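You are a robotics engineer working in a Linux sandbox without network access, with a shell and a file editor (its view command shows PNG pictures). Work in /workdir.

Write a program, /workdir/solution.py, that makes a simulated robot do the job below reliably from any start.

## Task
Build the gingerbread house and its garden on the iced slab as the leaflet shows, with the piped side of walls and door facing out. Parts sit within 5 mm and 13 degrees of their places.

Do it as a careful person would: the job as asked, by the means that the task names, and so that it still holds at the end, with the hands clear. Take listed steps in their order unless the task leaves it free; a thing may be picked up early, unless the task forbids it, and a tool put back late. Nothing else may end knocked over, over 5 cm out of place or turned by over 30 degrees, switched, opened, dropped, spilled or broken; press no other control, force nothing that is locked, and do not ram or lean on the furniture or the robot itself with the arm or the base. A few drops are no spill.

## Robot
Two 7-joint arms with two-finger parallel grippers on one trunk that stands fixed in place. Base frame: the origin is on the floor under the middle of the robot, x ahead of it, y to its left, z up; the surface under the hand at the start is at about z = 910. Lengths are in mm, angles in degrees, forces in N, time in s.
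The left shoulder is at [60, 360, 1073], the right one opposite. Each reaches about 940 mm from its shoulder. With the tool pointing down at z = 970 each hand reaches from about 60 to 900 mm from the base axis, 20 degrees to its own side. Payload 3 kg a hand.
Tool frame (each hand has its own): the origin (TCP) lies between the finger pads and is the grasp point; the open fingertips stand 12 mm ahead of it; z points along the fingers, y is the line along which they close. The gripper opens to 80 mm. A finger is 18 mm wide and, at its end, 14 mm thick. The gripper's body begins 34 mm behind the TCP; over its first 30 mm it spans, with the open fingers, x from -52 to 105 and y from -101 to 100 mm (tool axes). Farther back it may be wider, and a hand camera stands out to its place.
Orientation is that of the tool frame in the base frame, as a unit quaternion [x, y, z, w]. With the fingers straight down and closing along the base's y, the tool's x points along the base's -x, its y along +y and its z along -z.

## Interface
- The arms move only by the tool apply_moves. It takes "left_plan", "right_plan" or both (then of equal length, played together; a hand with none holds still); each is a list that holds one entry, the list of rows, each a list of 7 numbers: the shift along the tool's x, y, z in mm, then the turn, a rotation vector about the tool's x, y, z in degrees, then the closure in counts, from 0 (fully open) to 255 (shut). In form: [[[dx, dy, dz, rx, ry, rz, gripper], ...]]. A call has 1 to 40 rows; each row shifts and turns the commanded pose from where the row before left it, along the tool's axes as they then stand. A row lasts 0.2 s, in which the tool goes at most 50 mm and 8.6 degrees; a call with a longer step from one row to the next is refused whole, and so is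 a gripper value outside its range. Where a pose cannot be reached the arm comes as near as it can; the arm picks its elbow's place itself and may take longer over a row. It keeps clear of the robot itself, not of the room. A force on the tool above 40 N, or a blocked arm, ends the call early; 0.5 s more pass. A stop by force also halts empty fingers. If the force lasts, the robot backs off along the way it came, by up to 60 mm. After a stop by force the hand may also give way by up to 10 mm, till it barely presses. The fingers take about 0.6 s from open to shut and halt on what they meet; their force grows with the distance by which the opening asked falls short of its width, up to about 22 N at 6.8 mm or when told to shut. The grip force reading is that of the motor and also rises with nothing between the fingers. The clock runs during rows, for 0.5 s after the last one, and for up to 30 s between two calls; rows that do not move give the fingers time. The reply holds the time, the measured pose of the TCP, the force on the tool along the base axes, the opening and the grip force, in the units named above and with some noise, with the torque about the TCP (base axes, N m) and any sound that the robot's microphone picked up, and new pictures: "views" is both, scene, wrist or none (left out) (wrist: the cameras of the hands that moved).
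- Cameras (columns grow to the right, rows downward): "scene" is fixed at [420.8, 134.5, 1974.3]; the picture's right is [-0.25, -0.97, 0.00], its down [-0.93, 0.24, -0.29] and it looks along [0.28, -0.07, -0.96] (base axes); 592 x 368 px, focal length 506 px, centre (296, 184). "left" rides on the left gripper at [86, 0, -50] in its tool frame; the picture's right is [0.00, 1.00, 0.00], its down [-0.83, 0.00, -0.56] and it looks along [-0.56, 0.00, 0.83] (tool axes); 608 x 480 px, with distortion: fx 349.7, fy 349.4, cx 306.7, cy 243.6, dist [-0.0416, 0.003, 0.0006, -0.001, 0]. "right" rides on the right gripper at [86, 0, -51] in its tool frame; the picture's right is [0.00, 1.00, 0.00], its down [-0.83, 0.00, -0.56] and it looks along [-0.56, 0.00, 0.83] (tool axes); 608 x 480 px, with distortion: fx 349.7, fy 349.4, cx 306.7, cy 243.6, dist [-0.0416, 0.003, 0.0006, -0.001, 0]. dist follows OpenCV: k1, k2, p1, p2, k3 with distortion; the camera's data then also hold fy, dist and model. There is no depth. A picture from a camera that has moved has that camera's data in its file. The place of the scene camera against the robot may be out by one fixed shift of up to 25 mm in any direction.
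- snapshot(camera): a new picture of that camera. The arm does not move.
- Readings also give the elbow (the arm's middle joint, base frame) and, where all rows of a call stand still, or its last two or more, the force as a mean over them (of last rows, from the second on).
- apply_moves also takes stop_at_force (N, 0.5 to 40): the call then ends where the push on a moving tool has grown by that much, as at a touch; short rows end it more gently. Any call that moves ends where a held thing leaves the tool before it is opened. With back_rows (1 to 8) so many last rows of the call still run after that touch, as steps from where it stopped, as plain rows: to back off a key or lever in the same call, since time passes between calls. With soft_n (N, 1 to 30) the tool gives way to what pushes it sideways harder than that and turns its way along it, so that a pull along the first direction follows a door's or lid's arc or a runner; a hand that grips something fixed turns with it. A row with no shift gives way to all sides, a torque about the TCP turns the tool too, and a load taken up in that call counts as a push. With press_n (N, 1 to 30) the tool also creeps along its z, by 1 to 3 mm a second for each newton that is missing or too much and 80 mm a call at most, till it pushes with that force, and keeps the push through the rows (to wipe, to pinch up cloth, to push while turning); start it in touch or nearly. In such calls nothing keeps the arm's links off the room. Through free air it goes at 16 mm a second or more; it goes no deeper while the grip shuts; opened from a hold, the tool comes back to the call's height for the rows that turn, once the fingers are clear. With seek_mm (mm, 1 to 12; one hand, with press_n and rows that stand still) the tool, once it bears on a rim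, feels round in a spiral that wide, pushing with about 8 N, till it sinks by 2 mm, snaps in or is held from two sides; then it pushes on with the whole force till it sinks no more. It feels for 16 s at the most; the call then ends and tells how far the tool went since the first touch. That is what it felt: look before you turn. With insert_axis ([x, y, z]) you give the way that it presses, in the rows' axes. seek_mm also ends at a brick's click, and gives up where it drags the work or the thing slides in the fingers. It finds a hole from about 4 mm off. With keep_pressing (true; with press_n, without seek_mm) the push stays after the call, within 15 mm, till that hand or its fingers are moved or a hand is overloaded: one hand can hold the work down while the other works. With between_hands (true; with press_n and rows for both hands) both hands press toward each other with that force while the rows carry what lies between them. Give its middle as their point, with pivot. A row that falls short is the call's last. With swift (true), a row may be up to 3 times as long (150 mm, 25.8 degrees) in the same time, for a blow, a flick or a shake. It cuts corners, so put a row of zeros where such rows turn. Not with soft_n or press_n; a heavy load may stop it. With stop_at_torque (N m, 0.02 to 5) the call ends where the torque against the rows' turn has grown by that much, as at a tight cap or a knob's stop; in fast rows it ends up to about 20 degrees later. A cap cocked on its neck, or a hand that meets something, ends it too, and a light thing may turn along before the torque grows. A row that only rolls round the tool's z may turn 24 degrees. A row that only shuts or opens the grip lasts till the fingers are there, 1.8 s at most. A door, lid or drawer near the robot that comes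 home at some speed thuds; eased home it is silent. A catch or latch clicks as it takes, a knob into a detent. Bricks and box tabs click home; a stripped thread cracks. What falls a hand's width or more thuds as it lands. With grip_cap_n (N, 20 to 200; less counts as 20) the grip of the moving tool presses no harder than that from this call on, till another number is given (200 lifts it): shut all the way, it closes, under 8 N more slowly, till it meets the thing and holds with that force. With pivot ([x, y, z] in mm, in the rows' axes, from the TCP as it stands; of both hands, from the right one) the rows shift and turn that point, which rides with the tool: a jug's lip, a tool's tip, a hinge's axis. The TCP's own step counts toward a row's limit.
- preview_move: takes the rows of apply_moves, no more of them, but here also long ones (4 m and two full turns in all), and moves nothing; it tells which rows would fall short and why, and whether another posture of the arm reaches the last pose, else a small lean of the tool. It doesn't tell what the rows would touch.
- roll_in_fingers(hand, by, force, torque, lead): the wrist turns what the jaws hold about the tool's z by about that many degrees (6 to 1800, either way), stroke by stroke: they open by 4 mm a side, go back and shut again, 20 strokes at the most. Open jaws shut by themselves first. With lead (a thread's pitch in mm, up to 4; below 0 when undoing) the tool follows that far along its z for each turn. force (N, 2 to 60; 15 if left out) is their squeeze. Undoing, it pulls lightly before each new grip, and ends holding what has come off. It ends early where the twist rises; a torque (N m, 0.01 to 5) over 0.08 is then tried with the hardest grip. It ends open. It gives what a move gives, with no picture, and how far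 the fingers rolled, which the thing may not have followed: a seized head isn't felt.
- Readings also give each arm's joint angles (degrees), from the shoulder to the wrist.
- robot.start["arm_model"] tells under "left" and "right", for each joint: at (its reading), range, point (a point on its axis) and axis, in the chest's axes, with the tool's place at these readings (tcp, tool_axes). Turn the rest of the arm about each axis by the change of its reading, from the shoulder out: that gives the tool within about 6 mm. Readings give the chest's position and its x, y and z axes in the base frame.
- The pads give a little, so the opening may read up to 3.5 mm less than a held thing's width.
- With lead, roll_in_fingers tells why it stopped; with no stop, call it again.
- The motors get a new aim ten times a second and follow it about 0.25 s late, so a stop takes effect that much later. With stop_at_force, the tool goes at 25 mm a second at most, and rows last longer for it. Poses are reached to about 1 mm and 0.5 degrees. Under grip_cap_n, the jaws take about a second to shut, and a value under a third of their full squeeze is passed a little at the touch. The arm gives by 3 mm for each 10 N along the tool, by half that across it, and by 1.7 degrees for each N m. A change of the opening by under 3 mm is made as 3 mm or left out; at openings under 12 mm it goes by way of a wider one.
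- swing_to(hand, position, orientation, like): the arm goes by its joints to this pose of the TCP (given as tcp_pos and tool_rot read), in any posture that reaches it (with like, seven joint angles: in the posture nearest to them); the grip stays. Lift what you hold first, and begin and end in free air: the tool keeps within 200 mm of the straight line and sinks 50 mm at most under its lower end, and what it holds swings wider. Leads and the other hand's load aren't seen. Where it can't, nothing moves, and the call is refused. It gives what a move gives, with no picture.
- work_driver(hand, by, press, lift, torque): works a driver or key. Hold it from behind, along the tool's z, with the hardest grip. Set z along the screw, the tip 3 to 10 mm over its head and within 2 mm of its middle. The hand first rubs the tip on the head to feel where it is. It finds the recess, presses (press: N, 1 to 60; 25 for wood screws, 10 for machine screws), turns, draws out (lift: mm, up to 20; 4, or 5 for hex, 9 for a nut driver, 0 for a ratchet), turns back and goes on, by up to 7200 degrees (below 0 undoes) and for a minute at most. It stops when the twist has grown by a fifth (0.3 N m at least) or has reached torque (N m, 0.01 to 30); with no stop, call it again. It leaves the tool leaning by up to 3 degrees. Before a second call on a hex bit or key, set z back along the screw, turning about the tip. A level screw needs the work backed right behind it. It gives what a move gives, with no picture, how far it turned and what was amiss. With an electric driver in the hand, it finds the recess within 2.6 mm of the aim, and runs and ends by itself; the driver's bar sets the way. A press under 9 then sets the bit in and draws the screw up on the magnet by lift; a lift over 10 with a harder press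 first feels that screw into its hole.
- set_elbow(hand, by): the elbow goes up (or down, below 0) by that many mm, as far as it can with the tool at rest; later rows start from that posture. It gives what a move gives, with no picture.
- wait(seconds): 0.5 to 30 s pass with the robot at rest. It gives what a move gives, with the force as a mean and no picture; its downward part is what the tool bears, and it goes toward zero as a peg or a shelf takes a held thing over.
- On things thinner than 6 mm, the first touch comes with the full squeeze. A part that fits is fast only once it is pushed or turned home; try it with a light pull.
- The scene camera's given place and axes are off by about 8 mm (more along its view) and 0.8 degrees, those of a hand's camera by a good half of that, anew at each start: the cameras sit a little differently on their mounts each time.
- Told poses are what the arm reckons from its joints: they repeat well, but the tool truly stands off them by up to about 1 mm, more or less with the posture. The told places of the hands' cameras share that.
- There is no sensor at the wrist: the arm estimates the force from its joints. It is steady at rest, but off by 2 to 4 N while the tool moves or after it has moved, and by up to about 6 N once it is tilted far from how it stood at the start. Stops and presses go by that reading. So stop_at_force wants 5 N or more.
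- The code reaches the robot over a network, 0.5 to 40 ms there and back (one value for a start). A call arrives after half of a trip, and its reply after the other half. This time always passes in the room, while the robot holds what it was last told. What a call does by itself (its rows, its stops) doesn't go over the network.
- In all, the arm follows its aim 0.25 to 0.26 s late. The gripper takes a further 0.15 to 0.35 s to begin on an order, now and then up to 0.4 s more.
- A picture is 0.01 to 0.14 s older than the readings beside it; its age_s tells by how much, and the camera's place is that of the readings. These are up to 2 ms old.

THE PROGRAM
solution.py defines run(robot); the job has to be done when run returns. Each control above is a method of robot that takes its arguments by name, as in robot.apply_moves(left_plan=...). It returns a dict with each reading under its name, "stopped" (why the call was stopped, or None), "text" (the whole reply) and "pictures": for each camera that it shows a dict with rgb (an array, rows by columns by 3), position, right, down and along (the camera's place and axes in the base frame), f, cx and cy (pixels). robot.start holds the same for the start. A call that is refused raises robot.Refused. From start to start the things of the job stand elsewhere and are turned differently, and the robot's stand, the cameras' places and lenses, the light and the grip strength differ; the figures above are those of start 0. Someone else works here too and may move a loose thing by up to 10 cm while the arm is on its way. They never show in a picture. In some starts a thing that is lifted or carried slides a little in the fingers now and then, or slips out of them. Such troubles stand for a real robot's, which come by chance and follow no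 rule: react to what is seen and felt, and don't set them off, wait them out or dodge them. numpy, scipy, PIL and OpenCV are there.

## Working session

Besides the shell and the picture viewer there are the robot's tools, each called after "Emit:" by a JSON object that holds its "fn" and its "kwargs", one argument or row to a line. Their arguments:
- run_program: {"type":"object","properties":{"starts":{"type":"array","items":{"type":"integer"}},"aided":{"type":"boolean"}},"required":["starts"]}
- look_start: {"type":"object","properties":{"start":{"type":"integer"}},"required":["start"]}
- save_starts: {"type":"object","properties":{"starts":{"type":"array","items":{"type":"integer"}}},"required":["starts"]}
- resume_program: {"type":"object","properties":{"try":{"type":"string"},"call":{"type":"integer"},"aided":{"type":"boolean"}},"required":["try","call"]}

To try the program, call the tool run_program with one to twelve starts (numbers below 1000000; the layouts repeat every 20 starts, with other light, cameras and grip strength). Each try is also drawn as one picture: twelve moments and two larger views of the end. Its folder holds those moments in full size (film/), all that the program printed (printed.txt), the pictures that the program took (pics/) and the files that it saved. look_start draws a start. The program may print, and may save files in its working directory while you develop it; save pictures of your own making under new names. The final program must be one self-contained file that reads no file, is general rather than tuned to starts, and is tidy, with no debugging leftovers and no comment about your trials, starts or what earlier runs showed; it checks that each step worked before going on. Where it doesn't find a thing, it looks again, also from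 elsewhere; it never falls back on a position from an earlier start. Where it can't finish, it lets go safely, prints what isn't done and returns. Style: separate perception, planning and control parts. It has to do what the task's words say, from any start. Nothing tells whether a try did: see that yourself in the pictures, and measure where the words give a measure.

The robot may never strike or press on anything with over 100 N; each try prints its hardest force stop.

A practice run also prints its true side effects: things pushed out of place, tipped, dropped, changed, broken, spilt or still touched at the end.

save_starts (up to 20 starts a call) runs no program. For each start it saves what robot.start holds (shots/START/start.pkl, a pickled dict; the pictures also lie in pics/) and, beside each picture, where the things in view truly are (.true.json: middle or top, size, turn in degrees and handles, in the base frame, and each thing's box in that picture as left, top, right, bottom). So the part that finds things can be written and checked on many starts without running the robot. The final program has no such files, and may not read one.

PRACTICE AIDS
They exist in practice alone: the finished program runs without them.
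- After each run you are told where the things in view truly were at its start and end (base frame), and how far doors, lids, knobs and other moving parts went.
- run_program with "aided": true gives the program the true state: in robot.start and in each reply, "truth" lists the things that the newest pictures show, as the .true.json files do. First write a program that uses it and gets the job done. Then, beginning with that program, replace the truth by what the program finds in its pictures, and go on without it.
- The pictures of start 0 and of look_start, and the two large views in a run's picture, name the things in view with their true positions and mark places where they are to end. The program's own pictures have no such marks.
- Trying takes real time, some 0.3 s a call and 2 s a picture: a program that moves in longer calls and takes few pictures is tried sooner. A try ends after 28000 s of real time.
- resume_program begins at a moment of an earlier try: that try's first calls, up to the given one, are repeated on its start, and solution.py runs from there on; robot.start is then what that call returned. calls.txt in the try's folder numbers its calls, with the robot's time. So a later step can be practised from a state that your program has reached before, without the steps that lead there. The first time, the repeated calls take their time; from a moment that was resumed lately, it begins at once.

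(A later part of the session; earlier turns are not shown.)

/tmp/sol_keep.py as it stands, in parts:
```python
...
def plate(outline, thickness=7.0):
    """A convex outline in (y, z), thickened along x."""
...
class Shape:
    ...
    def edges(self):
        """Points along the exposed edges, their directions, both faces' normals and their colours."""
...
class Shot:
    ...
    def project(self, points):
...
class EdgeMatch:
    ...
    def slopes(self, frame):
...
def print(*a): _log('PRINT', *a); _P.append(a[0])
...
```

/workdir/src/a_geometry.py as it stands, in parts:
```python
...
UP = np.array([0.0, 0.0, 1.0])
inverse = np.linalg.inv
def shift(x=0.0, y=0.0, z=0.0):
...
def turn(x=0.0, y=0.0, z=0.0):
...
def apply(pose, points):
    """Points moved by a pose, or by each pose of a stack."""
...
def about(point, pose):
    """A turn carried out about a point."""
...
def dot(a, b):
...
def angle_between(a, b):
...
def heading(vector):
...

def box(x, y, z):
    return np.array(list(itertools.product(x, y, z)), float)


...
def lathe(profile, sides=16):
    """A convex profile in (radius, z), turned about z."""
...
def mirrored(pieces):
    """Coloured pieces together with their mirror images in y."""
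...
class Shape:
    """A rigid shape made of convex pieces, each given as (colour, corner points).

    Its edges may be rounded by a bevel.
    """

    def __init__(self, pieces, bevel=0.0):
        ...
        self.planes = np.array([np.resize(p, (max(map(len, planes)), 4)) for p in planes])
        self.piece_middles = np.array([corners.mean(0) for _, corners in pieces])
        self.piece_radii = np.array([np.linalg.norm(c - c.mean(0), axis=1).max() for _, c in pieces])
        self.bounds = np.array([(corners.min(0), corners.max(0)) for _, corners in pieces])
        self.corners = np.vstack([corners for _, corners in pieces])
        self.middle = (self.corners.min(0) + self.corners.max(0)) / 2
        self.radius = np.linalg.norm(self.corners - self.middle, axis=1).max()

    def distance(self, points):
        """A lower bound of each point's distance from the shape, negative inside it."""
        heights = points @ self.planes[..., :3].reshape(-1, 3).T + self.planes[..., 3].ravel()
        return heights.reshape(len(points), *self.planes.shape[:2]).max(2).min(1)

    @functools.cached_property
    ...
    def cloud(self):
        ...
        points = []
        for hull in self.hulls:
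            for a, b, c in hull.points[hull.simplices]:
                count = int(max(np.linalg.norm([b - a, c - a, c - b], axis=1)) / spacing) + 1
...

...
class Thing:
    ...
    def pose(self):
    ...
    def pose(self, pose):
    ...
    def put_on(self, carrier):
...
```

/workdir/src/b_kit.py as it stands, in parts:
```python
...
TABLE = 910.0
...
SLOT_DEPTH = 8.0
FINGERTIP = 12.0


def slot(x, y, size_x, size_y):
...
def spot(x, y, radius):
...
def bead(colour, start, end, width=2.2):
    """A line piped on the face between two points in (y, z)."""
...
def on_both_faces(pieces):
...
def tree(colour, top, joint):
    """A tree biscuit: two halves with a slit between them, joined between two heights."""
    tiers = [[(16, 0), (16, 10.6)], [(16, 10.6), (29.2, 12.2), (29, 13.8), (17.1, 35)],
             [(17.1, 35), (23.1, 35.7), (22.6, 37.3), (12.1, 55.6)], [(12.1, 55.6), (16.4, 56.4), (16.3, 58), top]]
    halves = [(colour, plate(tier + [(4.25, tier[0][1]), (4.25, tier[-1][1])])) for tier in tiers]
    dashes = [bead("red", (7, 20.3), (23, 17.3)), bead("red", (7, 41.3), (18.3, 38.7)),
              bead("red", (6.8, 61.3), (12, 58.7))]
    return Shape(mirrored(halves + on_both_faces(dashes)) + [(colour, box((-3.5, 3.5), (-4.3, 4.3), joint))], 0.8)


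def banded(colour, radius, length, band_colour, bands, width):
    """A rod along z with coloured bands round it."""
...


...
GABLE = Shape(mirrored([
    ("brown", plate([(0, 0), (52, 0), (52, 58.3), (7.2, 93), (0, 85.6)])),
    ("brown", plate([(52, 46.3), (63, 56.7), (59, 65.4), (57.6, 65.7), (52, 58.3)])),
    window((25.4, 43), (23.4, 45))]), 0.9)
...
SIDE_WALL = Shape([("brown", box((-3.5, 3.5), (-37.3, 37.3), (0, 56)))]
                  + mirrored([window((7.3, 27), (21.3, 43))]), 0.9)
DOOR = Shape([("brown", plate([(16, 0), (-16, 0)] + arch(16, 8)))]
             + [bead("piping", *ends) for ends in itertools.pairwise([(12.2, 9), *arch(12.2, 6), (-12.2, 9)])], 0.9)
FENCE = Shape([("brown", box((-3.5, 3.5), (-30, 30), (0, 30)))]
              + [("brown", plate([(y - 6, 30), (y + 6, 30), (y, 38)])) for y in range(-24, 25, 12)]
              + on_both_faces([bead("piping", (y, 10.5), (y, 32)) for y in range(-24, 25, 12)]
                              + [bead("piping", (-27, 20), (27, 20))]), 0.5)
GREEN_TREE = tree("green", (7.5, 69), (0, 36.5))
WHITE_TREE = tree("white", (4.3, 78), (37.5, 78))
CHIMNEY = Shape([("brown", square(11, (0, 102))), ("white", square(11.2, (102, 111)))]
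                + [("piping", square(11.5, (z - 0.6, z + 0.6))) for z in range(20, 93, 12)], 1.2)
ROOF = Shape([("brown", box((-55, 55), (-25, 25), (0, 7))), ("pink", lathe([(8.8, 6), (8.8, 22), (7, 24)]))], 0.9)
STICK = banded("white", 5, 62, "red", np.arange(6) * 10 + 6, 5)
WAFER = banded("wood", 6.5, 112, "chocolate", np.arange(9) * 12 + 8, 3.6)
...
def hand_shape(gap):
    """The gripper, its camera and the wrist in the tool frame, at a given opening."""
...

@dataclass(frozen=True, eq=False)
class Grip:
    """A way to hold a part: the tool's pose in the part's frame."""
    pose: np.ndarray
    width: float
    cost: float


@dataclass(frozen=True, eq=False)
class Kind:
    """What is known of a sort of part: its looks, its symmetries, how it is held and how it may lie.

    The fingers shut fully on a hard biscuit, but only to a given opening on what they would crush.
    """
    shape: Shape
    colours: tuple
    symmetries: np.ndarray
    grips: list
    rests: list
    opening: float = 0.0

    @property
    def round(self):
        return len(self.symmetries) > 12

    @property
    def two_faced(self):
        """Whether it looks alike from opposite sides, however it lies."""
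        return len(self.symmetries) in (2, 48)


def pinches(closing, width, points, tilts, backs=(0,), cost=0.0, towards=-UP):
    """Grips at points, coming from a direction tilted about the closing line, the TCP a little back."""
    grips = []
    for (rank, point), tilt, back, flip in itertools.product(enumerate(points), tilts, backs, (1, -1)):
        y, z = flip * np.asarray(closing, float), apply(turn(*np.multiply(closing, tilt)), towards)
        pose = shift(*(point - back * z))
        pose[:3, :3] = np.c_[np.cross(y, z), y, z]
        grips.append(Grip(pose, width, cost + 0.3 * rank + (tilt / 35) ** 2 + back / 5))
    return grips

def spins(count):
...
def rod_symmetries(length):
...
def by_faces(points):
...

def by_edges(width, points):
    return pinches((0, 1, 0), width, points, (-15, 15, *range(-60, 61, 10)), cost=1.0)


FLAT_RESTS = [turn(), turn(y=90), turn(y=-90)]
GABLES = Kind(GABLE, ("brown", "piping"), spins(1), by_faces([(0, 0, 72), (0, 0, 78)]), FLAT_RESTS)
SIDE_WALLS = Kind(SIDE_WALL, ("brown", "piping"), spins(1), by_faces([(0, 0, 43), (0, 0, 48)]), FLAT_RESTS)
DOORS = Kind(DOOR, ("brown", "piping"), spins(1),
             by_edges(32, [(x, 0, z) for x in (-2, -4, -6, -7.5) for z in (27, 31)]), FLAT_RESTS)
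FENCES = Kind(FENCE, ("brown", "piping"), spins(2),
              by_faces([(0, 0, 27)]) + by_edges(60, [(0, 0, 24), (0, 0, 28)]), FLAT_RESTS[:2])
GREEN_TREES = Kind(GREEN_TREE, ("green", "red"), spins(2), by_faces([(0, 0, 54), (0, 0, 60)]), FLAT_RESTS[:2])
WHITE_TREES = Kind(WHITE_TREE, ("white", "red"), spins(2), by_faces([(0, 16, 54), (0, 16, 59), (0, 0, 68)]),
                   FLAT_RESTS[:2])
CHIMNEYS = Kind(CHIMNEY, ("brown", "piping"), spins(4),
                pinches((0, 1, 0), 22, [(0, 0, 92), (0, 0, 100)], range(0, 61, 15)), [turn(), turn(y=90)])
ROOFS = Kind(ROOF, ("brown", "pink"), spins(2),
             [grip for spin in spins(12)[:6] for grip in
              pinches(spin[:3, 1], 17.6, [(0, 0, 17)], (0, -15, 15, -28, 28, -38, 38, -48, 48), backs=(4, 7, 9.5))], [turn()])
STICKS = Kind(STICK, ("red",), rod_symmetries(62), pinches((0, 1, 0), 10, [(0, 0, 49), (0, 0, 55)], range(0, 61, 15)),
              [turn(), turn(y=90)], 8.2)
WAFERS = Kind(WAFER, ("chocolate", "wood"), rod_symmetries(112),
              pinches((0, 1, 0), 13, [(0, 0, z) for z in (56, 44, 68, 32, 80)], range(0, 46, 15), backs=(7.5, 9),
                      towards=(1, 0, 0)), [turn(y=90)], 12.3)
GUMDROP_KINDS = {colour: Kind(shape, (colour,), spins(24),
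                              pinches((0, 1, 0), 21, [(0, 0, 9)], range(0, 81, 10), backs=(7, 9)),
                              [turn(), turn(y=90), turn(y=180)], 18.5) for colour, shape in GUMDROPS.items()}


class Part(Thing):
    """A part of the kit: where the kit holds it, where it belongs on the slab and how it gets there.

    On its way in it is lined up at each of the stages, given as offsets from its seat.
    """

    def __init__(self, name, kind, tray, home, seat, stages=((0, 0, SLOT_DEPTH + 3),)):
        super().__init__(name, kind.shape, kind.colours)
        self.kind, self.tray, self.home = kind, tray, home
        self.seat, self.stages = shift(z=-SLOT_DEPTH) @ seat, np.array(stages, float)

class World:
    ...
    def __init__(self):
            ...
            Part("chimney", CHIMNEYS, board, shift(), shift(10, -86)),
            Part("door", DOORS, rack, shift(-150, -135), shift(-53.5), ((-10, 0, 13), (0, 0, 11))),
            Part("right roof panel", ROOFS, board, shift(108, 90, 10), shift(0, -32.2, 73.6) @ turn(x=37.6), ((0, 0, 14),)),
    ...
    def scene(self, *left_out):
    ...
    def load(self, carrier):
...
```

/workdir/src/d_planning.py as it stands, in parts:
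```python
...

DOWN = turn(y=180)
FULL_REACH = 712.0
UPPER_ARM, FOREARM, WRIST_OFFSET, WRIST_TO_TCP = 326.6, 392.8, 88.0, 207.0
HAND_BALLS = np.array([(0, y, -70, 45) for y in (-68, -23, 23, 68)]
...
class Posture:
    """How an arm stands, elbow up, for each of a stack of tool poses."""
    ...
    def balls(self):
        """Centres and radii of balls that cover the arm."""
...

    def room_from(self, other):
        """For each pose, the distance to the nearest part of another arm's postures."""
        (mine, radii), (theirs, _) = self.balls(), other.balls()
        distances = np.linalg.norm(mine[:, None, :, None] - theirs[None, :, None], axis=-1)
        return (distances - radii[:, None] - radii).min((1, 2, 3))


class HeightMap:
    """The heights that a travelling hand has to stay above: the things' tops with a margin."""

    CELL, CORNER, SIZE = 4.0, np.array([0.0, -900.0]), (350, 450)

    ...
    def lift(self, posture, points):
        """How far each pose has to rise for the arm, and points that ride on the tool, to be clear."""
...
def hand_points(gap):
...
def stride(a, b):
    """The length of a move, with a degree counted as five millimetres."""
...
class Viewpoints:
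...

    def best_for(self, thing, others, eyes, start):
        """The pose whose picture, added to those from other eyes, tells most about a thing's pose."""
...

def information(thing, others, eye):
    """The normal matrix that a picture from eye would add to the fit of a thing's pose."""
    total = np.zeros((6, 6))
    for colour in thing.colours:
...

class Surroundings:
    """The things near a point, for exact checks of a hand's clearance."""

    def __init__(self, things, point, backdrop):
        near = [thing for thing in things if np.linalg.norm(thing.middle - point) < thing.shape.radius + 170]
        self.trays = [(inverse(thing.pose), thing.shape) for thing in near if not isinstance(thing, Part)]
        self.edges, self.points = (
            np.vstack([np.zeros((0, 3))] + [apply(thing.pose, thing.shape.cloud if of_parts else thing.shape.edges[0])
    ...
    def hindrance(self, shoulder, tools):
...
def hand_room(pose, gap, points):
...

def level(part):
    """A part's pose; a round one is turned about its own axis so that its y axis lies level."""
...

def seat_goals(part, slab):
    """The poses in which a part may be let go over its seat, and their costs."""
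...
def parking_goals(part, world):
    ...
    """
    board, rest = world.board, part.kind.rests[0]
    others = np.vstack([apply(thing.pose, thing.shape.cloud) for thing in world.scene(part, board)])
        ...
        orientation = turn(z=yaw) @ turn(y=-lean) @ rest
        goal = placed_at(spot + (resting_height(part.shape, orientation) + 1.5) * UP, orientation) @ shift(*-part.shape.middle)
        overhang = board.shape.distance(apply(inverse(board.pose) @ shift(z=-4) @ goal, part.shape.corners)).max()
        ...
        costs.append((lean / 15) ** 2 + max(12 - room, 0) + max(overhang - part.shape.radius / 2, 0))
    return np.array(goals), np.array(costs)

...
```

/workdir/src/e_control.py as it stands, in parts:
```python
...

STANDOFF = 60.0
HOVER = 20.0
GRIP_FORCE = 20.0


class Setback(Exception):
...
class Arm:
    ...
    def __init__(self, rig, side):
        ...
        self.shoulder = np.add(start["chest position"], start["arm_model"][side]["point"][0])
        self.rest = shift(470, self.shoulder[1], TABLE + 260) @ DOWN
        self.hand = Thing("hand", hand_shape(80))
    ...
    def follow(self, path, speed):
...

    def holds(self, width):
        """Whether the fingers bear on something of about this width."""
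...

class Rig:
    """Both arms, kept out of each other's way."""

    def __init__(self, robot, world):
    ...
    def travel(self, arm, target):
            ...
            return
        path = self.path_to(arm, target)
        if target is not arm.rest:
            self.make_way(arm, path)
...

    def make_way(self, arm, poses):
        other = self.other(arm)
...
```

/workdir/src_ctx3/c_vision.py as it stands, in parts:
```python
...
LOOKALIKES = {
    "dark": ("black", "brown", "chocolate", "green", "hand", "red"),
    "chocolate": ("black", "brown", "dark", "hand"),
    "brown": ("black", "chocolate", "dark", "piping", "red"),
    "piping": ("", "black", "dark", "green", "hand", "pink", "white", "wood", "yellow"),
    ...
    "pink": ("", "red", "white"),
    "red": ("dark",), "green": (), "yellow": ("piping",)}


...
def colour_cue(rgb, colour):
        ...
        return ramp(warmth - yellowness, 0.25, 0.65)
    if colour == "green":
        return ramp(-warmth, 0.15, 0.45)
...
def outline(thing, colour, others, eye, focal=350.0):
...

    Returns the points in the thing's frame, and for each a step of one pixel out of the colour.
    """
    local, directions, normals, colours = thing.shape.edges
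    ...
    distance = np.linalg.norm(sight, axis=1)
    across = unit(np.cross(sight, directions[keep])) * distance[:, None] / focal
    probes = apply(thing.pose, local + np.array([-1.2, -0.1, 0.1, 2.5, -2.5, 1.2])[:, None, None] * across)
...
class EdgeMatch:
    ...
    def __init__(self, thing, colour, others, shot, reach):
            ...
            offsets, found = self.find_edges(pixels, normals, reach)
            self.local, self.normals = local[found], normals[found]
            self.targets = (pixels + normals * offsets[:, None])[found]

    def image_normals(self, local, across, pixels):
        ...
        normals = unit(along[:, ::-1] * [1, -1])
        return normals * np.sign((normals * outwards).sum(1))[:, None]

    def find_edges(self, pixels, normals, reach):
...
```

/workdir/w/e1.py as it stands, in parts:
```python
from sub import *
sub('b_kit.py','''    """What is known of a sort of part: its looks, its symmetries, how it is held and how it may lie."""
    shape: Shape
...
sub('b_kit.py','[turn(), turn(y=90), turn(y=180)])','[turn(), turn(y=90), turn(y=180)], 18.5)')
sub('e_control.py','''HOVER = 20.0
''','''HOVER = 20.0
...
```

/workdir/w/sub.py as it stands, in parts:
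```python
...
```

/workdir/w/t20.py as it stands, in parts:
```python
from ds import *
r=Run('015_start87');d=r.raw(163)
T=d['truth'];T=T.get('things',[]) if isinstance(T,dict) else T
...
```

View /workdir/pics/v.png

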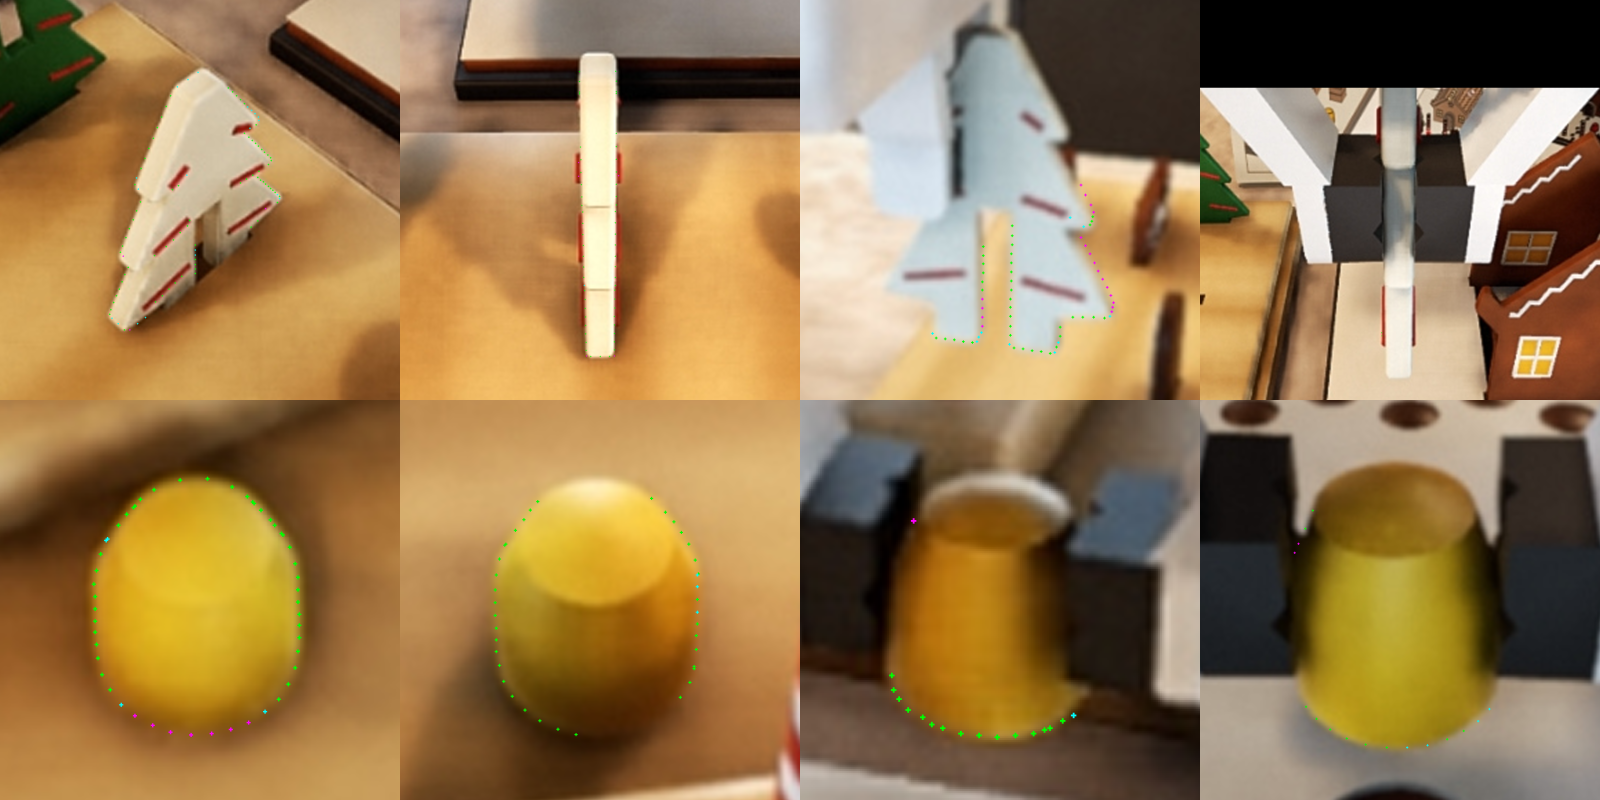

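```bash
cd /workdir/w; cp -r ../src ../src_ctx4; cat > e2.py <<'EOF'
from sub import *
# decals do not count for clearance
sub('a_geometry.py','''    Its edges may be rounded by a bevel.
''','''    Its edges may be rounded by a bevel. Piping and stripes only count for its looks.
''')
sub('a_geometry.py','''        self.piece_middles =''','''        self.solid = ~np.isin(self.colours, ("piping", "stripe"))
        self.piece_middles =''')
sub('a_geometry.py','''        self.bounds = np.array([(corners.min(0), corners.max(0)) for _, corners in pieces])
        self.corners = np.vstack([corners for _, corners in pieces])
''','''        self.corners = np.vstack([corners for _, corners in itertools.compress(pieces, self.solid)])
''')
sub('a_geometry.py','''        heights = points @ self.planes[..., :3].reshape(-1, 3).T + self.planes[..., 3].ravel()
        return heights.reshape(len(points), *self.planes.shape[:2]).max(2).min(1)
''','''        planes = self.planes[self.solid]
        heights = points @ planes[..., :3].reshape(-1, 3).T + planes[..., 3].ravel()
        return heights.reshape(len(points), *planes.shape[:2]).max(2).min(1)
''')
sub('a_geometry.py','        for hull in self.hulls:\n            for a, b, c','        for hull in itertools.compress(self.hulls, self.solid):\n            for a, b, c')
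sub('b_kit.py','''    dashes = [bead("red", (7, 20.3), (23, 17.3)), bead("red", (7, 41.3), (18.3, 38.7)),
              bead("red", (6.8, 61.3), (12, 58.7))]
''','''    dashes = [bead("stripe", *ends) for ends in (((7, 20.3), (23, 17.3)), ((7, 41.3), (18.3, 38.7)), ((6.8, 61.3), (12, 58.7)))]
''')
sub('b_kit.py','("green", "red"), spins(2)','("green", "stripe"), spins(2)')
sub('b_kit.py','("white", "red"), spins(2)','("white", "stripe"), spins(2)')
sub('b_kit.py','banded("white", 5, 62, "red",','banded("white", 5, 62, "stripe",')
sub('b_kit.py','Kind(STICK, ("red",)','Kind(STICK, ("stripe",)')
sub('b_kit.py','''def banded(''','''def scallops(cusps, bulge):
    """A row of piped scallops along the top of a roof panel."""
    line = [(cusps + rise, x + along) for x in range(-52, 52, 13) for along, rise in ((0, 0), (4.2, bulge), (8.8, bulge))]
    beads = [bead("piping", *ends) for ends in itertools.pairwise([*line, (cusps, 52)])]
    return [(colour, apply(shift(z=3.7) @ turn(y=90), corners)) for colour, corners in beads]


def banded(''')
sub('b_kit.py','''ROOF = Shape([("brown", box((-55, 55), (-25, 25), (0, 7))), ("pink", lathe([(8.8, 6), (8.8, 22), (7, 24)]))], 0.9)''',
'''ROOF = Shape([("brown", box((-55, 55), (-25, 25), (0, 7))), ("pink", lathe([(9, 6), (9, 22), (7, 24)]))]
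             + mirrored(scallops(5.2, 4) + scallops(17.2, 4)), 0.9)''')
sub('b_kit.py','Kind(ROOF, ("brown", "pink")','Kind(ROOF, ("brown", "piping", "pink")')
sub('c_vision.py','''    "dark": ("black", "brown", "chocolate", "green", "hand", "red"),''','''    "dark": ("black", "brown", "chocolate", "green", "hand", "red", "stripe"),''')
sub('c_vision.py','''"dark", "piping", "red"),''','''"dark", "piping", "red", "stripe"),''')
sub('c_vision.py','''    "red": ("dark",), "green": (), "yellow": ("piping",)}
''','''    "stripe": ("brown", "chocolate", "dark", "hand", "red"),
    "red": ("dark", "hand", "stripe"), "green": ("hand", "stripe"), "yellow": ("hand", "piping")}
CLOSE_UP = 170.0
''')
sub('c_vision.py','''    if colour == "green":''','''    if colour == "stripe":
        return ramp(cv2.morphologyEx(warmth - 0.8 * np.maximum(yellowness, 0), cv2.MORPH_TOPHAT, np.ones((31, 31), np.uint8)), 0.1, 0.4)
    if colour == "green":''')
sub('c_vision.py','''and for each a step of one pixel out of the colour.
''','''and for each a step out of the colour: one pixel,
    or in a close-up about half a millimetre.
''')
sub('c_vision.py','* distance[:, None] / focal','* np.maximum(distance, CLOSE_UP)[:, None] / focal')
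sub('c_vision.py','''            self.local, self.normals = local[found], normals[found]
''','''            self.local, self.normals = local[found], (normals / dot(normals, normals))[found]
''')
sub('c_vision.py','''        return normals * np.sign((normals * outwards).sum(1))[:, None]
''','''        return normals * np.sign(dot(normals, outwards)) * np.maximum(CLOSE_UP / np.sqrt(dot(sight, sight)), 1)
''')
EOF
python e2.py; grep -n "bounds" ../src/*.py; cat > t22.py <<'EOF'
from ds import *
r=Run('015_start87');w=r.world(162);p=w.parts[6]
F=shift(775,-265,932)@turn(z=heading(p.pose[:3,0]))
p.put_on(None);p.pose=F;sh=[r.shot(n) for n in (160,161,162)]
u=Unknown(p,[2,2,2,2,2,2]);fit([u],sh,w.scene(),(8,4,2));print(u.offset.value,[(m.colour,m.shot.n,m.matched,m.expected,m.residuals().mean().round(2)) for m in u.matches])
im=plan_view(sh[2],p.pose,(-28,56),(-28,28),7.5,12,p.shape)
cv2.imwrite('/workdir/pics/v.png',cv2.rotate(im,cv2.ROTATE_90_CLOCKWISE))
EOF
python t22.py
```

```text
[ 0.14  0.9  -1.54 -0.15 -0.16 -0.08] [('brown', 160, 70, 134, np.float64(0.84)), ('brown', 161, 89, 134, np.float64(0.33)), ('brown', 162, 126, 134, np.float64(-0.1)), ('piping', 160, 176, 190, np.float64(0.22)), ('piping', 161, 172, 193, np.float64(0.12)), ('piping', 162, 180, 204, np.float64(0.31)), ('pink', 160, 19, 20, np.float64(-0.32)), ('pink', 161, 20, 21, np.float64(-0.14)), ('pink', 162, 22, 24, np.float64(-0.22))]
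```

View /workdir/pics/v.png

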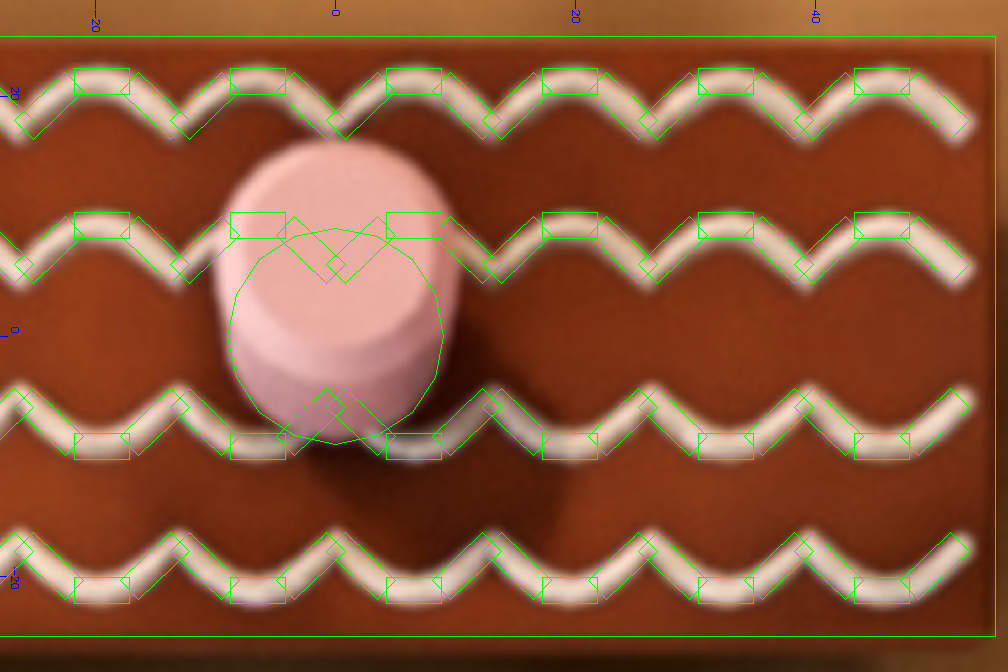

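```bash
cd /workdir/w; cat > t23.py <<'EOF'
from ds import *
import re
def cases(run,name):
    r=Run(run);out=[]
    for l in open(f'/workdir/runs/{run}/log.txt'):
        m=re.search(r'fit \[(\d+), (\d+), (\d+)(, \d+)?\] '+name,l)
        if m:
            ns=[int(x.strip(', ')) for x in m.groups() if x];w=r.world(ns[-1]);p=[t for t in w.parts if t.name==name][0]
            return w,p,[r.shot(n) for n in ns]
def roof(t,h,rk,top,wd,bev):
    def sc(c):
        line=[(c+r,x+a) for x in range(-52,52,13) for a,r in ((0,0),(4.2,3.8),(8.8,3.8))]
        return [(k,apply(shift(z=t+h-4.1)@turn(y=90),q)) for k,q in [bead('piping',*e,wd) for e in itertools.pairwise([*line,(c,52)])]]
    return Shape([("brown", box((-55, 55), (-25, 25), (0, t))), ("pink", lathe([(rk, t-1), (rk, top-2), (rk-2, top)]))]+mirrored(sc(5.2)+sc(17.2)),bev)
C=[cases(r,n) for r,n in (('015_start87','right roof panel'),('015_start85','right roof panel'),('015_start60','right roof panel'),('015_start60','left roof panel'))]
for a in [(7,.8,9,24,1.9,.9),(6,.8,9,24,1.9,.9),(6,.8,9,23,1.9,.9),(6,1.2,9,24,1.9,1.3),(5,.8,9,24,1.9,.9),(5.5,.8,9,24,1.9,.9)]:
    sh=roof(*a);o=[];tot={}
    for w,p,shots in C:
        p.shape=sh;P=p.pose;u=Unknown(p,[2,2,2,2,2,2]);fit([u],shots,w.scene(),(5,3,2));o.append(p.pose[2,3]-932)
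        for m in u.matches: t=tot.setdefault(m.colour,[0,0,[]]);t[0]+=m.matched;t[1]+=m.expected;t[2]+=list(m.residuals())
        p.pose=P
    print(a,np.array(o),{k:(round(v[0]/v[1],2),round(float(np.median(v[2])),2),round(float(np.median(np.abs(v[2]))),2)) for k,v in tot.items()})
EOF
python t23.py
```

```text
(7, 0.8, 9, 24, 1.9, 0.9) [-1.14 -1.18 -0.96  0.27] {'brown': (0.76, 0.01, 0.3), 'piping': (0.93, 0.14, 0.28), 'pink': (0.86, -0.14, 0.32)}
(6, 0.8, 9, 24, 1.9, 0.9) [-0.07 -0.12  0.12  0.59] {'brown': (0.76, -0.08, 0.31), 'piping': (0.94, 0.09, 0.28), 'pink': (0.86, 0.08, 0.25)}
(6, 0.8, 9, 23, 1.9, 0.9) [ 0.02 -0.01  0.21  0.55] {'brown': (0.76, -0.06, 0.29), 'piping': (0.94, 0.1, 0.29), 'pink': (0.86, -0.11, 0.31)}
(6, 1.2, 9, 24, 1.9, 1.3) [-0.08 -0.29  0.27  0.61] {'brown': (0.75, -0.23, 0.46), 'piping': (0.92, 0.22, 0.35), 'pink': (0.87, 0.13, 0.3)}
(5, 0.8, 9, 24, 1.9, 0.9) [1.03 0.9  1.27 0.53] {'brown': (0.76, -0.13, 0.41), 'piping': (0.94, 0.06, 0.3), 'pink': (0.77, 0.19, 0.35)}
(5.5, 0.8, 9, 24, 1.9, 0.9) [0.5  0.39 0.69 0.63] {'brown': (0.76, -0.11, 0.35), 'piping': (0.94, 0.07, 0.3), 'pink': (0.84, 0.16, 0.32)}
```

```bash
cd /workdir/w; python - <<'EOF'
from sub import *
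sub('b_kit.py','''box((-55, 55), (-25, 25), (0, 7))), ("pink", lathe([(9, 6), (9, 22), (7, 24)]))]
             + mirrored(scallops(5.2, 4) + scallops(17.2, 4)), 0.9)''','''box((-55, 55), (-25, 25), (0, 6))), ("pink", lathe([(9, 5), (9, 22), (7, 24)]))]
             + mirrored(scallops(5.2, 3.8) + scallops(17.2, 3.8)), 0.8)''')
sub('b_kit.py','''bead("piping", *ends) for ends in itertools.pairwise([*line, (cusps, 52)])]''','''bead("piping", *ends, 1.8) for ends in itertools.pairwise([*line, (cusps, 52)])]''')
sub('b_kit.py','shift(z=3.7) @ turn(y=90)','shift(z=2.7) @ turn(y=90)')
EOF
cat > t24.py <<'EOF'
from ds import *
import re
def cases(run,name,mx=2):
    r=Run(run);out=[];seen=set()
    for l in open(f'/workdir/runs/{run}/log.txt'):
        m=re.search(r'fit \[(\d+), (\d+)(, \d+)?(, \d+)?\] '+name,l)
        if m and m.groups() not in seen and len(out)<mx:
            seen.add(m.groups())
            ns=[int(x.strip(', ')) for x in m.groups() if x];w=r.world(ns[-1]);p=[t for t in w.parts if t.name==name][0]
            out.append((w,p,[r.shot(n) for n in ns]))
    return out
def mk(colour,v):
    t,z1,y1,yi2,z2,y2,yi3,z3,y3,yt,zt,zj,sl,d0,d1,d2,tr=v
    tiers=[[(tr,0),(tr,z1-1.4)],[(tr,z1-1.4),(y1,z1),(y1-.2,z1+1.5),(yi2,z2-.7)],[(yi2,z2-.7),(y2,z2),(y2-.4,z2+1.5),(yi3,z3-.7)],[(yi3,z3-.7),(y3,z3),(y3-.2,z3+1.5),(yt,zt)]]
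    halves=[(colour,plate(k+[(sl,k[0][1]),(sl,k[-1][1])],t)) for k in tiers]
    ds=[(c,q+[3.5-t/2,0,0]) for c,q in [bead('stripe',*(np.array(e)+[0,d])) for e,d in zip((((7, 20.3), (23, 17.3)), ((7, 41.3), (18.3, 38.7)), ((6.8, 61.3), (12, 58.7))),(d0,d1,d2))]]
    return Shape(mirrored(halves+on_both_faces(ds))+[(colour,box((-t/2,t/2),(-sl-.05,sl+.05),(0,zj) if colour=='green' else (zj,zt)))],0.8)
if __name__=='__main__':
  for colour,top in (('green',[7.5,69,36.5]),('white',[4.4,78,37.5])):
    C=sum([cases(r,colour+' tree') for r in ('015_start85','015_start60','010_start62','010_start73')],[])
    v=np.array([7,12.2,29.2,17.1,35.7,23.1,12.1,56.4,16.4,*top,4.25,0,0,0,16])
    print(colour,len(C))
    for it in range(4):
        sh=mk(colour,v);J=[];R=[];tot={}
        ders=[mk(colour,v+.2*np.eye(len(v))[k]) for k in range(len(v))]
        for w,p,shots in C:
            p.shape=sh;u=Unknown(p,[1,1,.5,1,1,1]);fit([u],shots,w.scene(),(5,3,2.5))
            if u.support<.4: continue
            Jc=[];Rc=[];Jp=[]
            for m in u.matches:
                t=tot.setdefault(m.colour,[0,0]);t[0]+=m.matched;t[1]+=m.expected
                if not len(m.local): continue
                r0=m.residuals();cols=[]
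                # move each point as the nearest model edge point moves
                e0=sh.edges[0];i=np.linalg.norm(m.local[:,None]-e0,axis=2).argmin(1)
                for d in ders:
                    e1=d.edges[0];j=np.linalg.norm(e0[i][:,None]-e1,axis=2).argmin(1);mv=e1[j]-e0[i];dr=sh.edges[1][i];mv-=dr*dot(mv,dr);mv[np.linalg.norm(mv,axis=1)>.35]=0
                    cols.append((((m.shot.project(apply(p.pose,m.local+mv))-m.targets)*m.normals).sum(1)-r0)/.2)
                Jc.append(np.array(cols).T);Rc.append(r0);Jp.append(m.slopes(p.pose))
            Jc,Rc,Jp=np.vstack(Jc),np.concatenate(Rc),np.vstack(Jp);W=1/np.sqrt(.5+Rc**2)
            Jc,Rc,Jp=Jc*W[:,None],Rc*W,Jp*W[:,None];P=Jp@np.linalg.solve(Jp.T@Jp+np.diag([1,1,20,1,1,1]),Jp.T)
            J.append(Jc-P@Jc);R.append(Rc-P@Rc)
        J,R=np.vstack(J),np.concatenate(R)
        print(v,tot)
        v=v-np.linalg.solve(J.T@J+15*np.eye(len(v)),J.T@R)
EOF
time python t24.py
```

```text
green 4
[ 7.   12.2  29.2  17.1  35.7  23.1  12.1  56.4  16.4   7.5  69.   36.5   4.25  0.    0.    0.   16.  ] {'green': [582, 724], 'stripe': [179, 235]}
[ 7.04 12.18 29.36 17.09 35.34 23.12 11.94 56.17 16.36  7.93 68.94 36.61  4.32 -0.07 -0.08 -0.04 15.85] {'green': [603, 734], 'stripe': [179, 236]}
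[ 7.04 12.13 29.43 17.08 35.05 23.21 11.88 55.97 16.34  8.26 68.88 36.67  4.35 -0.13 -0.16 -0.11 15.76] {'green': [616, 745], 'stripe': [180, 235]}
[ 7.03 12.08 29.47 17.07 34.81 23.31 11.91 55.8  16.29  8.5  68.79 36.71  4.34 -0.19 -0.21 -0.17 15.73] {'green': [626, 763], 'stripe': [181, 236]}
white 6
[ 7.   12.2  29.2  17.1  35.7  23.1  12.1  56.4  16.4   4.4  78.   37.5   4.25  0.    0.    0.   16.  ] {'white': [772, 884], 'stripe': [259, 327]}
[ 6.78 12.39 29.25 17.13 35.39 23.21 12.2  56.07 16.32  4.13 78.24 37.54  4.41 -0.19 -0.03  0.04 15.88] {'white': [835, 943], 'stripe': [271, 340]}
[ 6.71 12.48 29.27 17.17 35.14 23.32 12.3  55.8  16.29  4.13 78.23 37.61  4.42 -0.22 -0.02  0.09 15.84] {'white': [951, 1054], 'stripe': [277, 352]}
[ 6.69 12.51 29.25 17.2  34.95 23.38 12.37 55.64 16.28  4.13 78.2  37.62  4.42 -0.22 -0.04  0.1  15.86] {'white': [955, 1053], 'stripe': [272, 353]}
real	0m19.092s
user	0m24.622s
sys	0m0.402s
```

```bash
cd /workdir/w; cat > e3.py <<'EOF'
from sub import *
# ---- kit
between('b_kit.py','    tiers = [[(16, 0)','    halves =','''    tiers = [[(15.9, 0), (15.9, 10.8)], [(15.9, 10.8), (29.3, 12.2), (29.1, 13.7), (17.1, 34.3)],
             [(17.1, 34.3), (23.3, 35), (22.9, 36.5), (12.1, 55)], [(12.1, 55), (16.3, 55.7), (16.1, 57.2), top]]
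''')
sub('b_kit.py','(7.5, 69), (0, 36.5)','(8.3, 69), (0, 36.5)')
between('b_kit.py','def by_edges(','STICKS = Kind','''def by_edges(width, points):
    return pinches((0, 1, 0), width, points, (-15, 15, *range(-60, 61, 10)), cost=1.0)


def off_the_table(closing, width, points, face=(1, 0, 0)):
    """Grips by the edges for a flat part that lies on either face."""
    return [grip for side in (1, -1) for grip in
            pinches(closing, width, points, range(-40, 41, 20), (5, 9.5), 2.0, side * np.array(face))]


FLAT_RESTS = [turn(), turn(y=90), turn(y=-90)]
ACROSS, UPRIGHT = (0, 1, 0), (0, 0, 1)
TREE_EDGES = [grip for width, height in ((58.5, 13), (46.5, 36), (32, 0.5)) for grip in off_the_table(ACROSS, width, [(0, 0, height)])]
GABLES = Kind(GABLE, ("brown", "piping"), spins(1),
              by_faces([(0, 0, 72), (0, 0, 78), (0, -20, 66), (0, 20, 66)])
              + off_the_table(UPRIGHT, 66, [(0, -50, 33), (0, 50, 33)]), FLAT_RESTS)
SIDE_WALLS = Kind(SIDE_WALL, ("brown", "piping"), spins(1),
                  by_faces([(0, 0, 43), (0, 0, 48), (0, -14, 46), (0, 14, 46)]) + off_the_table(ACROSS, 74.6, [(0, 0, 10)])
                  + off_the_table(UPRIGHT, 56, [(0, -30, 28), (0, 30, 28)]), FLAT_RESTS)
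DOORS = Kind(DOOR, ("brown", "piping"), spins(1),
             by_edges(32, [(x, 0, z) for x in (-2, -4, -6, -7.5) for z in (27, 31)])
             + off_the_table(ACROSS, 32, [(0, 0, 4), (0, 0, 24)]), FLAT_RESTS)
FENCES = Kind(FENCE, ("brown", "piping"), spins(2),
              by_faces([(0, 0, 27)]) + by_edges(60, [(0, 0, 24), (0, 0, 28)])
              + off_the_table(ACROSS, 60, [(0, 0, 4), (0, 0, 22)]) + off_the_table(UPRIGHT, 38, [(0, 18, 19)]), FLAT_RESTS[:2])
GREEN_TREES = Kind(GREEN_TREE, ("green", "stripe"), spins(2), by_faces([(0, 0, 54), (0, 0, 60)]) + TREE_EDGES, FLAT_RESTS[:2])
WHITE_TREES = Kind(WHITE_TREE, ("white", "stripe"), spins(2), by_faces([(0, 16, 54), (0, 16, 59), (0, 0, 68)]) + TREE_EDGES,
                   FLAT_RESTS[:2])
CHIMNEYS = Kind(CHIMNEY, ("brown", "piping"), spins(4),
                pinches(ACROSS, 22, [(0, 0, 92), (0, 0, 100)], range(0, 61, 15))
                + pinches(ACROSS, 22, [(0, 0, 40), (0, 0, 15)], (-30, 0, 30), (3,), 2.0, (1, 0, 0)), [turn(), turn(y=90)])
ROOFS = Kind(ROOF, ("brown", "piping", "pink"), spins(2),
             [grip for spin in spins(12)[:6] for grip in
              pinches(spin[:3, 1], 18, [(0, 0, 17)], (0, -15, 15, -28, 28, -38, 38, -48, 48), backs=(4, 7, 9.5))]
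             + off_the_table(ACROSS, 50, [(25, 0, 3), (42, 0, 3)], UP), [turn(), turn(y=180)])
''')
sub('b_kit.py','''pinches((0, 1, 0), 10, [(0, 0, 49), (0, 0, 55)], range(0, 61, 15)),
              [turn(), turn(y=90)], 8.2)''','''pinches(ACROSS, 10, [(0, 0, 49), (0, 0, 55)], range(0, 61, 15))
              + pinches(ACROSS, 10, [(0, 0, 12)], (-30, 0, 30), (8.5,), 2.0, (1, 0, 0)), [turn(), turn(y=90)], 8.2)''')
sub('b_kit.py','STICKS = Kind(STICK, ("stripe",), rod_symmetries(62), pinches','STICKS = Kind(STICK, ("stripe",), rod_symmetries(62),\n              pinches')
sub('b_kit.py','pinches((0, 1, 0), 13,','pinches(ACROSS, 13,')
sub('b_kit.py','pinches((0, 1, 0), 21,','pinches(ACROSS, 21,')
sub('b_kit.py','pinches((0, 1, 0), width, points, (-15','pinches(ACROSS, width, points, (-15')
sub('b_kit.py','ACROSS, UPRIGHT = (0, 1, 0), (0, 0, 1)\n','')
sub('b_kit.py','FINGERTIP = 12.0\n','FINGERTIP = 12.0\nACROSS, UPRIGHT = (0, 1, 0), (0, 0, 1)\n')
sub('b_kit.py','self.kind, self.tray, self.home = kind, tray, home','self.kind, self.tray, self.home, self.opening = kind, tray, home, kind.opening')
sub('b_kit.py','((-10, 0, 13), (0, 0, 11))','((-45, 0, 25), (0, 0, 11))')

# ---- planning
sub('d_planning.py','DOWN = turn(y=180)\n','DOWN = turn(y=180)\nSTANDOFF = 60.0\n')
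sub('e_control.py','STANDOFF = 60.0\n','')
between('d_planning.py','    def room_from(self, other):','\n\nclass HeightMap','''    def room_from(self, other):
        """For each pose, the distance to the nearest part of another arm's postures."""
        (mine, radii), (theirs, _) = self.balls(), other.balls()
        distances = np.linalg.norm(mine[:, None, :, None] - theirs[None, :, None], axis=-1)
        return (distances - radii[:, None] - radii).min((1, 2, 3))

    def forearm_room(self, other):
        """For each pose, the forearm's distance from another arm in its pose of the same index."""
        theirs, radii = other.balls()
        return (np.linalg.norm(self.links[:, :, None] - theirs[:, None], axis=-1) - 75 - radii).min((1, 2))
''')
between('d_planning.py','    def best_for(self','\n\ndef information','''    def best_for(self, sights, start):
        """The pose whose pictures tell most about a thing's pose.

        Each sight gives the thing at one of its stations, the other things, and another eye that sees it there.
        """
        known = [np.diag(np.array([5, 5, 5, 8, 8, 8]) ** -2.0) + information(*sight) for sight in sights]
        costs = self.costs + np.array([stride(start, pose) for pose in self.poses]) / 500
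        lever = np.r_[1, 1, 1, np.full(3, np.radians(sights[0][0].shape.radius))] ** 2
        tried = []
        for k in np.argsort(costs):
            if len(tried) < 30 and all(np.linalg.norm(self.eyes[k] - self.eyes[j]) > 70 for _, j in tried):
                doubts = [np.diag(inverse(before + information(thing, others, self.eyes[k]))) @ lever
                          for before, (thing, others, _) in zip(known, sights)]
                tried.append((3 * np.log(doubts).mean() + costs[k], k))
        return self.poses[min(tried)[1]]
''')
between('d_planning.py','class Surroundings:','        self.trays =','''class Surroundings:
    """The things near some poses of a part, for exact checks of a hand's clearance."""

    def __init__(self, world, part, poses):
        things, middles, backdrop = world.scene(part), apply(poses, [part.shape.middle]), world.backdrop
        near = [thing for thing in things if np.linalg.norm(thing.middle - middles, axis=-1).min() < thing.shape.radius + 170]
''')
between('d_planning.py','@dataclass\nclass Hold:','def level(part)','''@dataclass
class Hold:
    """An arm's grip on a part at some pose, and the opening with which the fingers come or go."""
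    cost: float
    arm: object
    grip: Grip
    part: np.ndarray
    gap: int

    @property
    def tool(self):
        return self.part @ self.grip.pose


class Station:
    """One end of a part's way: the poses that it may have there, each with a cost.

    Where it is picked up, it may be lying otherwise till the fingers shut.
    """

    def __init__(self, world, part, poses, costs, lying=None):
        self.part, self.poses, self.costs, self.lying = part, poses, costs, lying
        self.around = Surroundings(world, part, poses)

    @functools.cache
    def arm_costs(self, arm, grip):
        across = np.maximum(-self.poses[:, 1, 3] * np.sign(arm.shoulder[1]), 0) / 100
        return self.around.hindrance(arm.shoulder, self.poses @ grip.pose) + self.costs + across

    def best_hold(self, arm, grip, limit):
        """The hold with this arm and grip that is easiest and has most room, if one costs less than limit."""
        best, costs = None, self.arm_costs(arm, grip)
        for k in np.argsort(costs):
            if not costs[k] < limit:
                break
            tool = self.poses[k] @ grip.pose
            own_points = apply(self.poses[k] if self.lying is None else self.lying, self.part.shape.cloud)
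            shut_room = self.around.room(tool, round(grip.width))
            for play in (9, 6, 3.5):
                gap, cost = min(80, round(grip.width + 2 * play)), costs[k] + (9 - play) / 6
                needed = max(6 / (max(limit - cost, 0) + 1), 1)
                room = min(shut_room, 2 * hand_room(tool, gap, own_points)) if cost < limit and shut_room > needed else 0
                for step in (0, 15, 35, STANDOFF):
                    for way in (tool @ shift(z=-step), shift(z=step) @ tool)[:1 + bool(step)]:
                        room = min(room, self.around.room(way, gap)) if room > needed else room
                if room > needed:
                    limit = cost + max(6 / room - 1, 0)
                    best = Hold(limit, arm, grip, self.poses[k], gap)
        return best


def source_of(world, part):
    """Where a part is picked up. A lying rod swings into line as the fingers shut."""
    poses = level(part) @ part.kind.symmetries
    swings = (0, -12, 12, -24, 24) if part.kind is WAFERS else (0,)
    return Station(world, part, np.concatenate([about(part.middle, turn(z=swing)) @ poses for swing in swings]),
                   np.repeat(np.abs(swings) / 4, len(poses)), part.pose)


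def plan_transfer(arms, source, target, limit=24.0):
    """The holds, at pick and put, with which one hand most easily takes a part from a source to a target."""
    options = [(grip.cost + source.arm_costs(arm, grip).min() + target.arm_costs(arm, grip).min(), arm, grip)
               for arm, grip in itertools.product(arms, source.part.kind.grips)]
    best = None
    for bound, arm, grip in sorted(options, key=lambda option: option[0]):
        if bound >= limit:
            break
        pick = source.best_hold(arm, grip, limit - grip.cost - target.arm_costs(arm, grip).min())
        put = pick and target.best_hold(arm, grip, limit - grip.cost - pick.cost)
        if put:
            best, limit = [pick, put], grip.cost + pick.cost + put.cost - 0.3
    return best


@functools.cache
def room_between_hands(giving, taking):
    """How near two hands on one part come to each other while one arrives and the other leaves."""
    points, other = hand_points(giving.width + 18)[::3], hand_shape(min(80, round(taking.width + 18)))
    return min(other.distance(apply(inverse(taking.pose @ shift(z=-come)) @ giving.pose @ shift(z=-go), points)).min()
               for come, go in ((0, 0), (30, 0), (STANDOFF, 0), (0, 30), (0, STANDOFF)))


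def meeting(part, pick, put, spot, heights):
    """The cost and the part's pose for passing it from one hand to the other above a spot."""
    poses = ANY_TURNS @ shift(*-part.shape.middle)
    poses[:, :3, 3] += spot
    slants = np.array([angle_between((poses @ hold.grip.pose)[:, :3, 2], -UP) for hold in (pick, put)])
    poses, costs = poses[slants.max(0) < 110], ((slants / 60) ** 2).sum(0)[slants.max(0) < 110]
    if not len(poses):
        return np.inf, None
    poses[:, 2, 3] += np.max([heights.lift(Posture(hold.arm.shoulder, poses @ hold.grip.pose), hand_shape(80).corners)
                              for hold in (pick, put)], 0)
    for back in (0, 2 * STANDOFF):
        giver, taker = (Posture(hold.arm.shoulder, poses @ hold.grip.pose @ shift(z=-back)) for hold in (pick, put))
        room = np.minimum(giver.forearm_room(taker), taker.forearm_room(giver))
        costs = costs + (giver.strain + taker.strain) / 2 + np.maximum(60 - room, 0) / 10
    return costs.min(), poses[costs.argmin()]


def plan_handover(arms, source, target, spot, heights, limit=36.0):
    """The holds with which one hand picks a part up and gives it above a spot, and the other takes and puts it."""
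    picks, puts = ([hold for arm, grip in itertools.product(arms, source.part.kind.grips)
                    for hold in [station.best_hold(arm, grip, 16)] if hold] for station in (source, target))
    pairs = [(pick.grip.cost + pick.cost + 2 * (put.grip.cost + put.cost), pick, put)
             for pick, put in itertools.product(picks, puts) if pick.arm is not put.arm]
    best = None
    for bound, pick, put in sorted(pairs, key=lambda pair: pair[0])[:600]:
        room = room_between_hands(pick.grip, put.grip) if bound < limit else 0
        if room > 5 and bound + 40 / room < limit:
            cost, pose = meeting(source.part, pick, put, spot, heights)
            if bound + 40 / room + cost < limit:
                give, take = (Hold(cost, hold.arm, hold.grip, pose, min(80, round(hold.grip.width + 18))) for hold in (pick, put))
                best, limit = [pick, give, take, put], bound + 40 / room + cost - 0.5
    return best


''')
between('d_planning.py','def seat_goals(','    board, rest =','''def seat_of(world, part):
    """Where a part may be let go in or just over its seat."""
    seats, lifts = world.slab.pose @ part.seat @ part.kind.symmetries, (0, 2, 4)
    return Station(world, part, np.concatenate([shift(z=lift) @ seats for lift in lifts]), np.repeat(lifts, len(seats)))


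def parking_for(world, part):
    """Where a part may be let go on a free spot of the board.

    A gumdrop may lean a little, since it then drops onto its foot.
    """
''')
sub('d_planning.py','orientation) + 1.5) * UP','orientation) + 1) * UP')
sub('d_planning.py','    return np.array(goals), np.array(costs)','    return Station(world, part, np.array(goals), np.array(costs))')
sub('a_geometry.py','''def box(x, y, z):''','''def spread_turns(count):
    """Orientations spread evenly over all that there are."""
    steps = np.arange(count) + 0.5
    radii = np.sqrt([steps / count, 1 - steps / count])
    angles = 2 * np.pi * steps / [[np.sqrt(2)], [1.533751168755]]
    poses = np.tile(np.eye(4), (count, 1, 1))
    poses[:, :3, :3] = Rotation.from_quat(np.c_[(radii * np.sin(angles)).T, (radii * np.cos(angles)).T]).as_matrix()
    return poses


ANY_TURNS = spread_turns(1500)


def box(x, y, z):''')

# ---- control
sub('e_control.py','GRIP_FORCE = 20.0\n','GRIP_FORCE = 20.0\nEASY_JOINTS = [0, -35, 0, 140, 0, 75, 0]\n')
sub('e_control.py','shift(470, self.shoulder[1], TABLE + 260) @ DOWN','shift(390, np.sign(self.shoulder[1]) * 500, TABLE + 260) @ DOWN')
between('e_control.py','    def holds(self, width):','\n\nclass Rig','''    def holds(self, width, least=0.2):
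        """Whether the fingers bear on something of about this width with at least a given force."""
        forces = []
        while len(forces) < 4 and sum(forces) < 4:
            self.play([self.pose])
            forces.append(self.squeeze)
        return np.mean(forces) > least and -4.5 < self.gap - width < 2.5
''')
between('e_control.py','        path = self.path_to(arm, target)\n        if target is not','    def make_way','''        if target is not arm.rest and arm in self.idle_arms() and abs(arm.joints[2]) > 45:
            self.raise_elbow(arm)
        path = self.path_to(arm, target)
        if target is not arm.rest:
            self.make_way(arm, path)
        arm.follow(path, 24 if self.world.load(arm.hand) else 40)

    def raise_elbow(self, arm):
        """Brings an arm whose elbow has wandered to the side back to its usual posture, at its place of rest."""
        with contextlib.suppress(Setback):
            self.withdraw(arm)
        self.call("swing_to", hand=arm.side, position=arm.rest[:3, 3].tolist(), like=EASY_JOINTS,
                  orientation=Rotation.from_matrix(arm.rest[:3, :3]).as_quat().tolist())

''')
EOF
python e3.py; grep -n "support" ../src/*.py | cut -c1-170
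```

```text
../src/c_vision.py:215:    def support(self):
../src/c_vision.py:254:    return unknowns[0].support
../src/f_finding.py:174:            results.append((2 * unknown.matched - unknown.expected, unknown.support, part.pose))
../src/f_finding.py:175:        _, support, pose = max(results, key=lambda result: result[0])
../src/f_finding.py:176:        part.pose = pose if support > 0.6 else before
../src/f_finding.py:177:        return support > 0.6
../src/f_finding.py:242:            if unknowns[0].support > 0.6 and unknowns[1].support > 0.4:
../src/f_finding.py:245:        raise Setback("it is not seen in the fingers" if unknowns[1].support > 0.4 else "the slab is no longer where it was")
../src/f_finding.py:252:        support = fit(unknowns, shots, self.world.scene(), (6, 4, 2.5, 2))
../src/f_finding.py:254:        return support > 0.5 and seated(part, slab)
```

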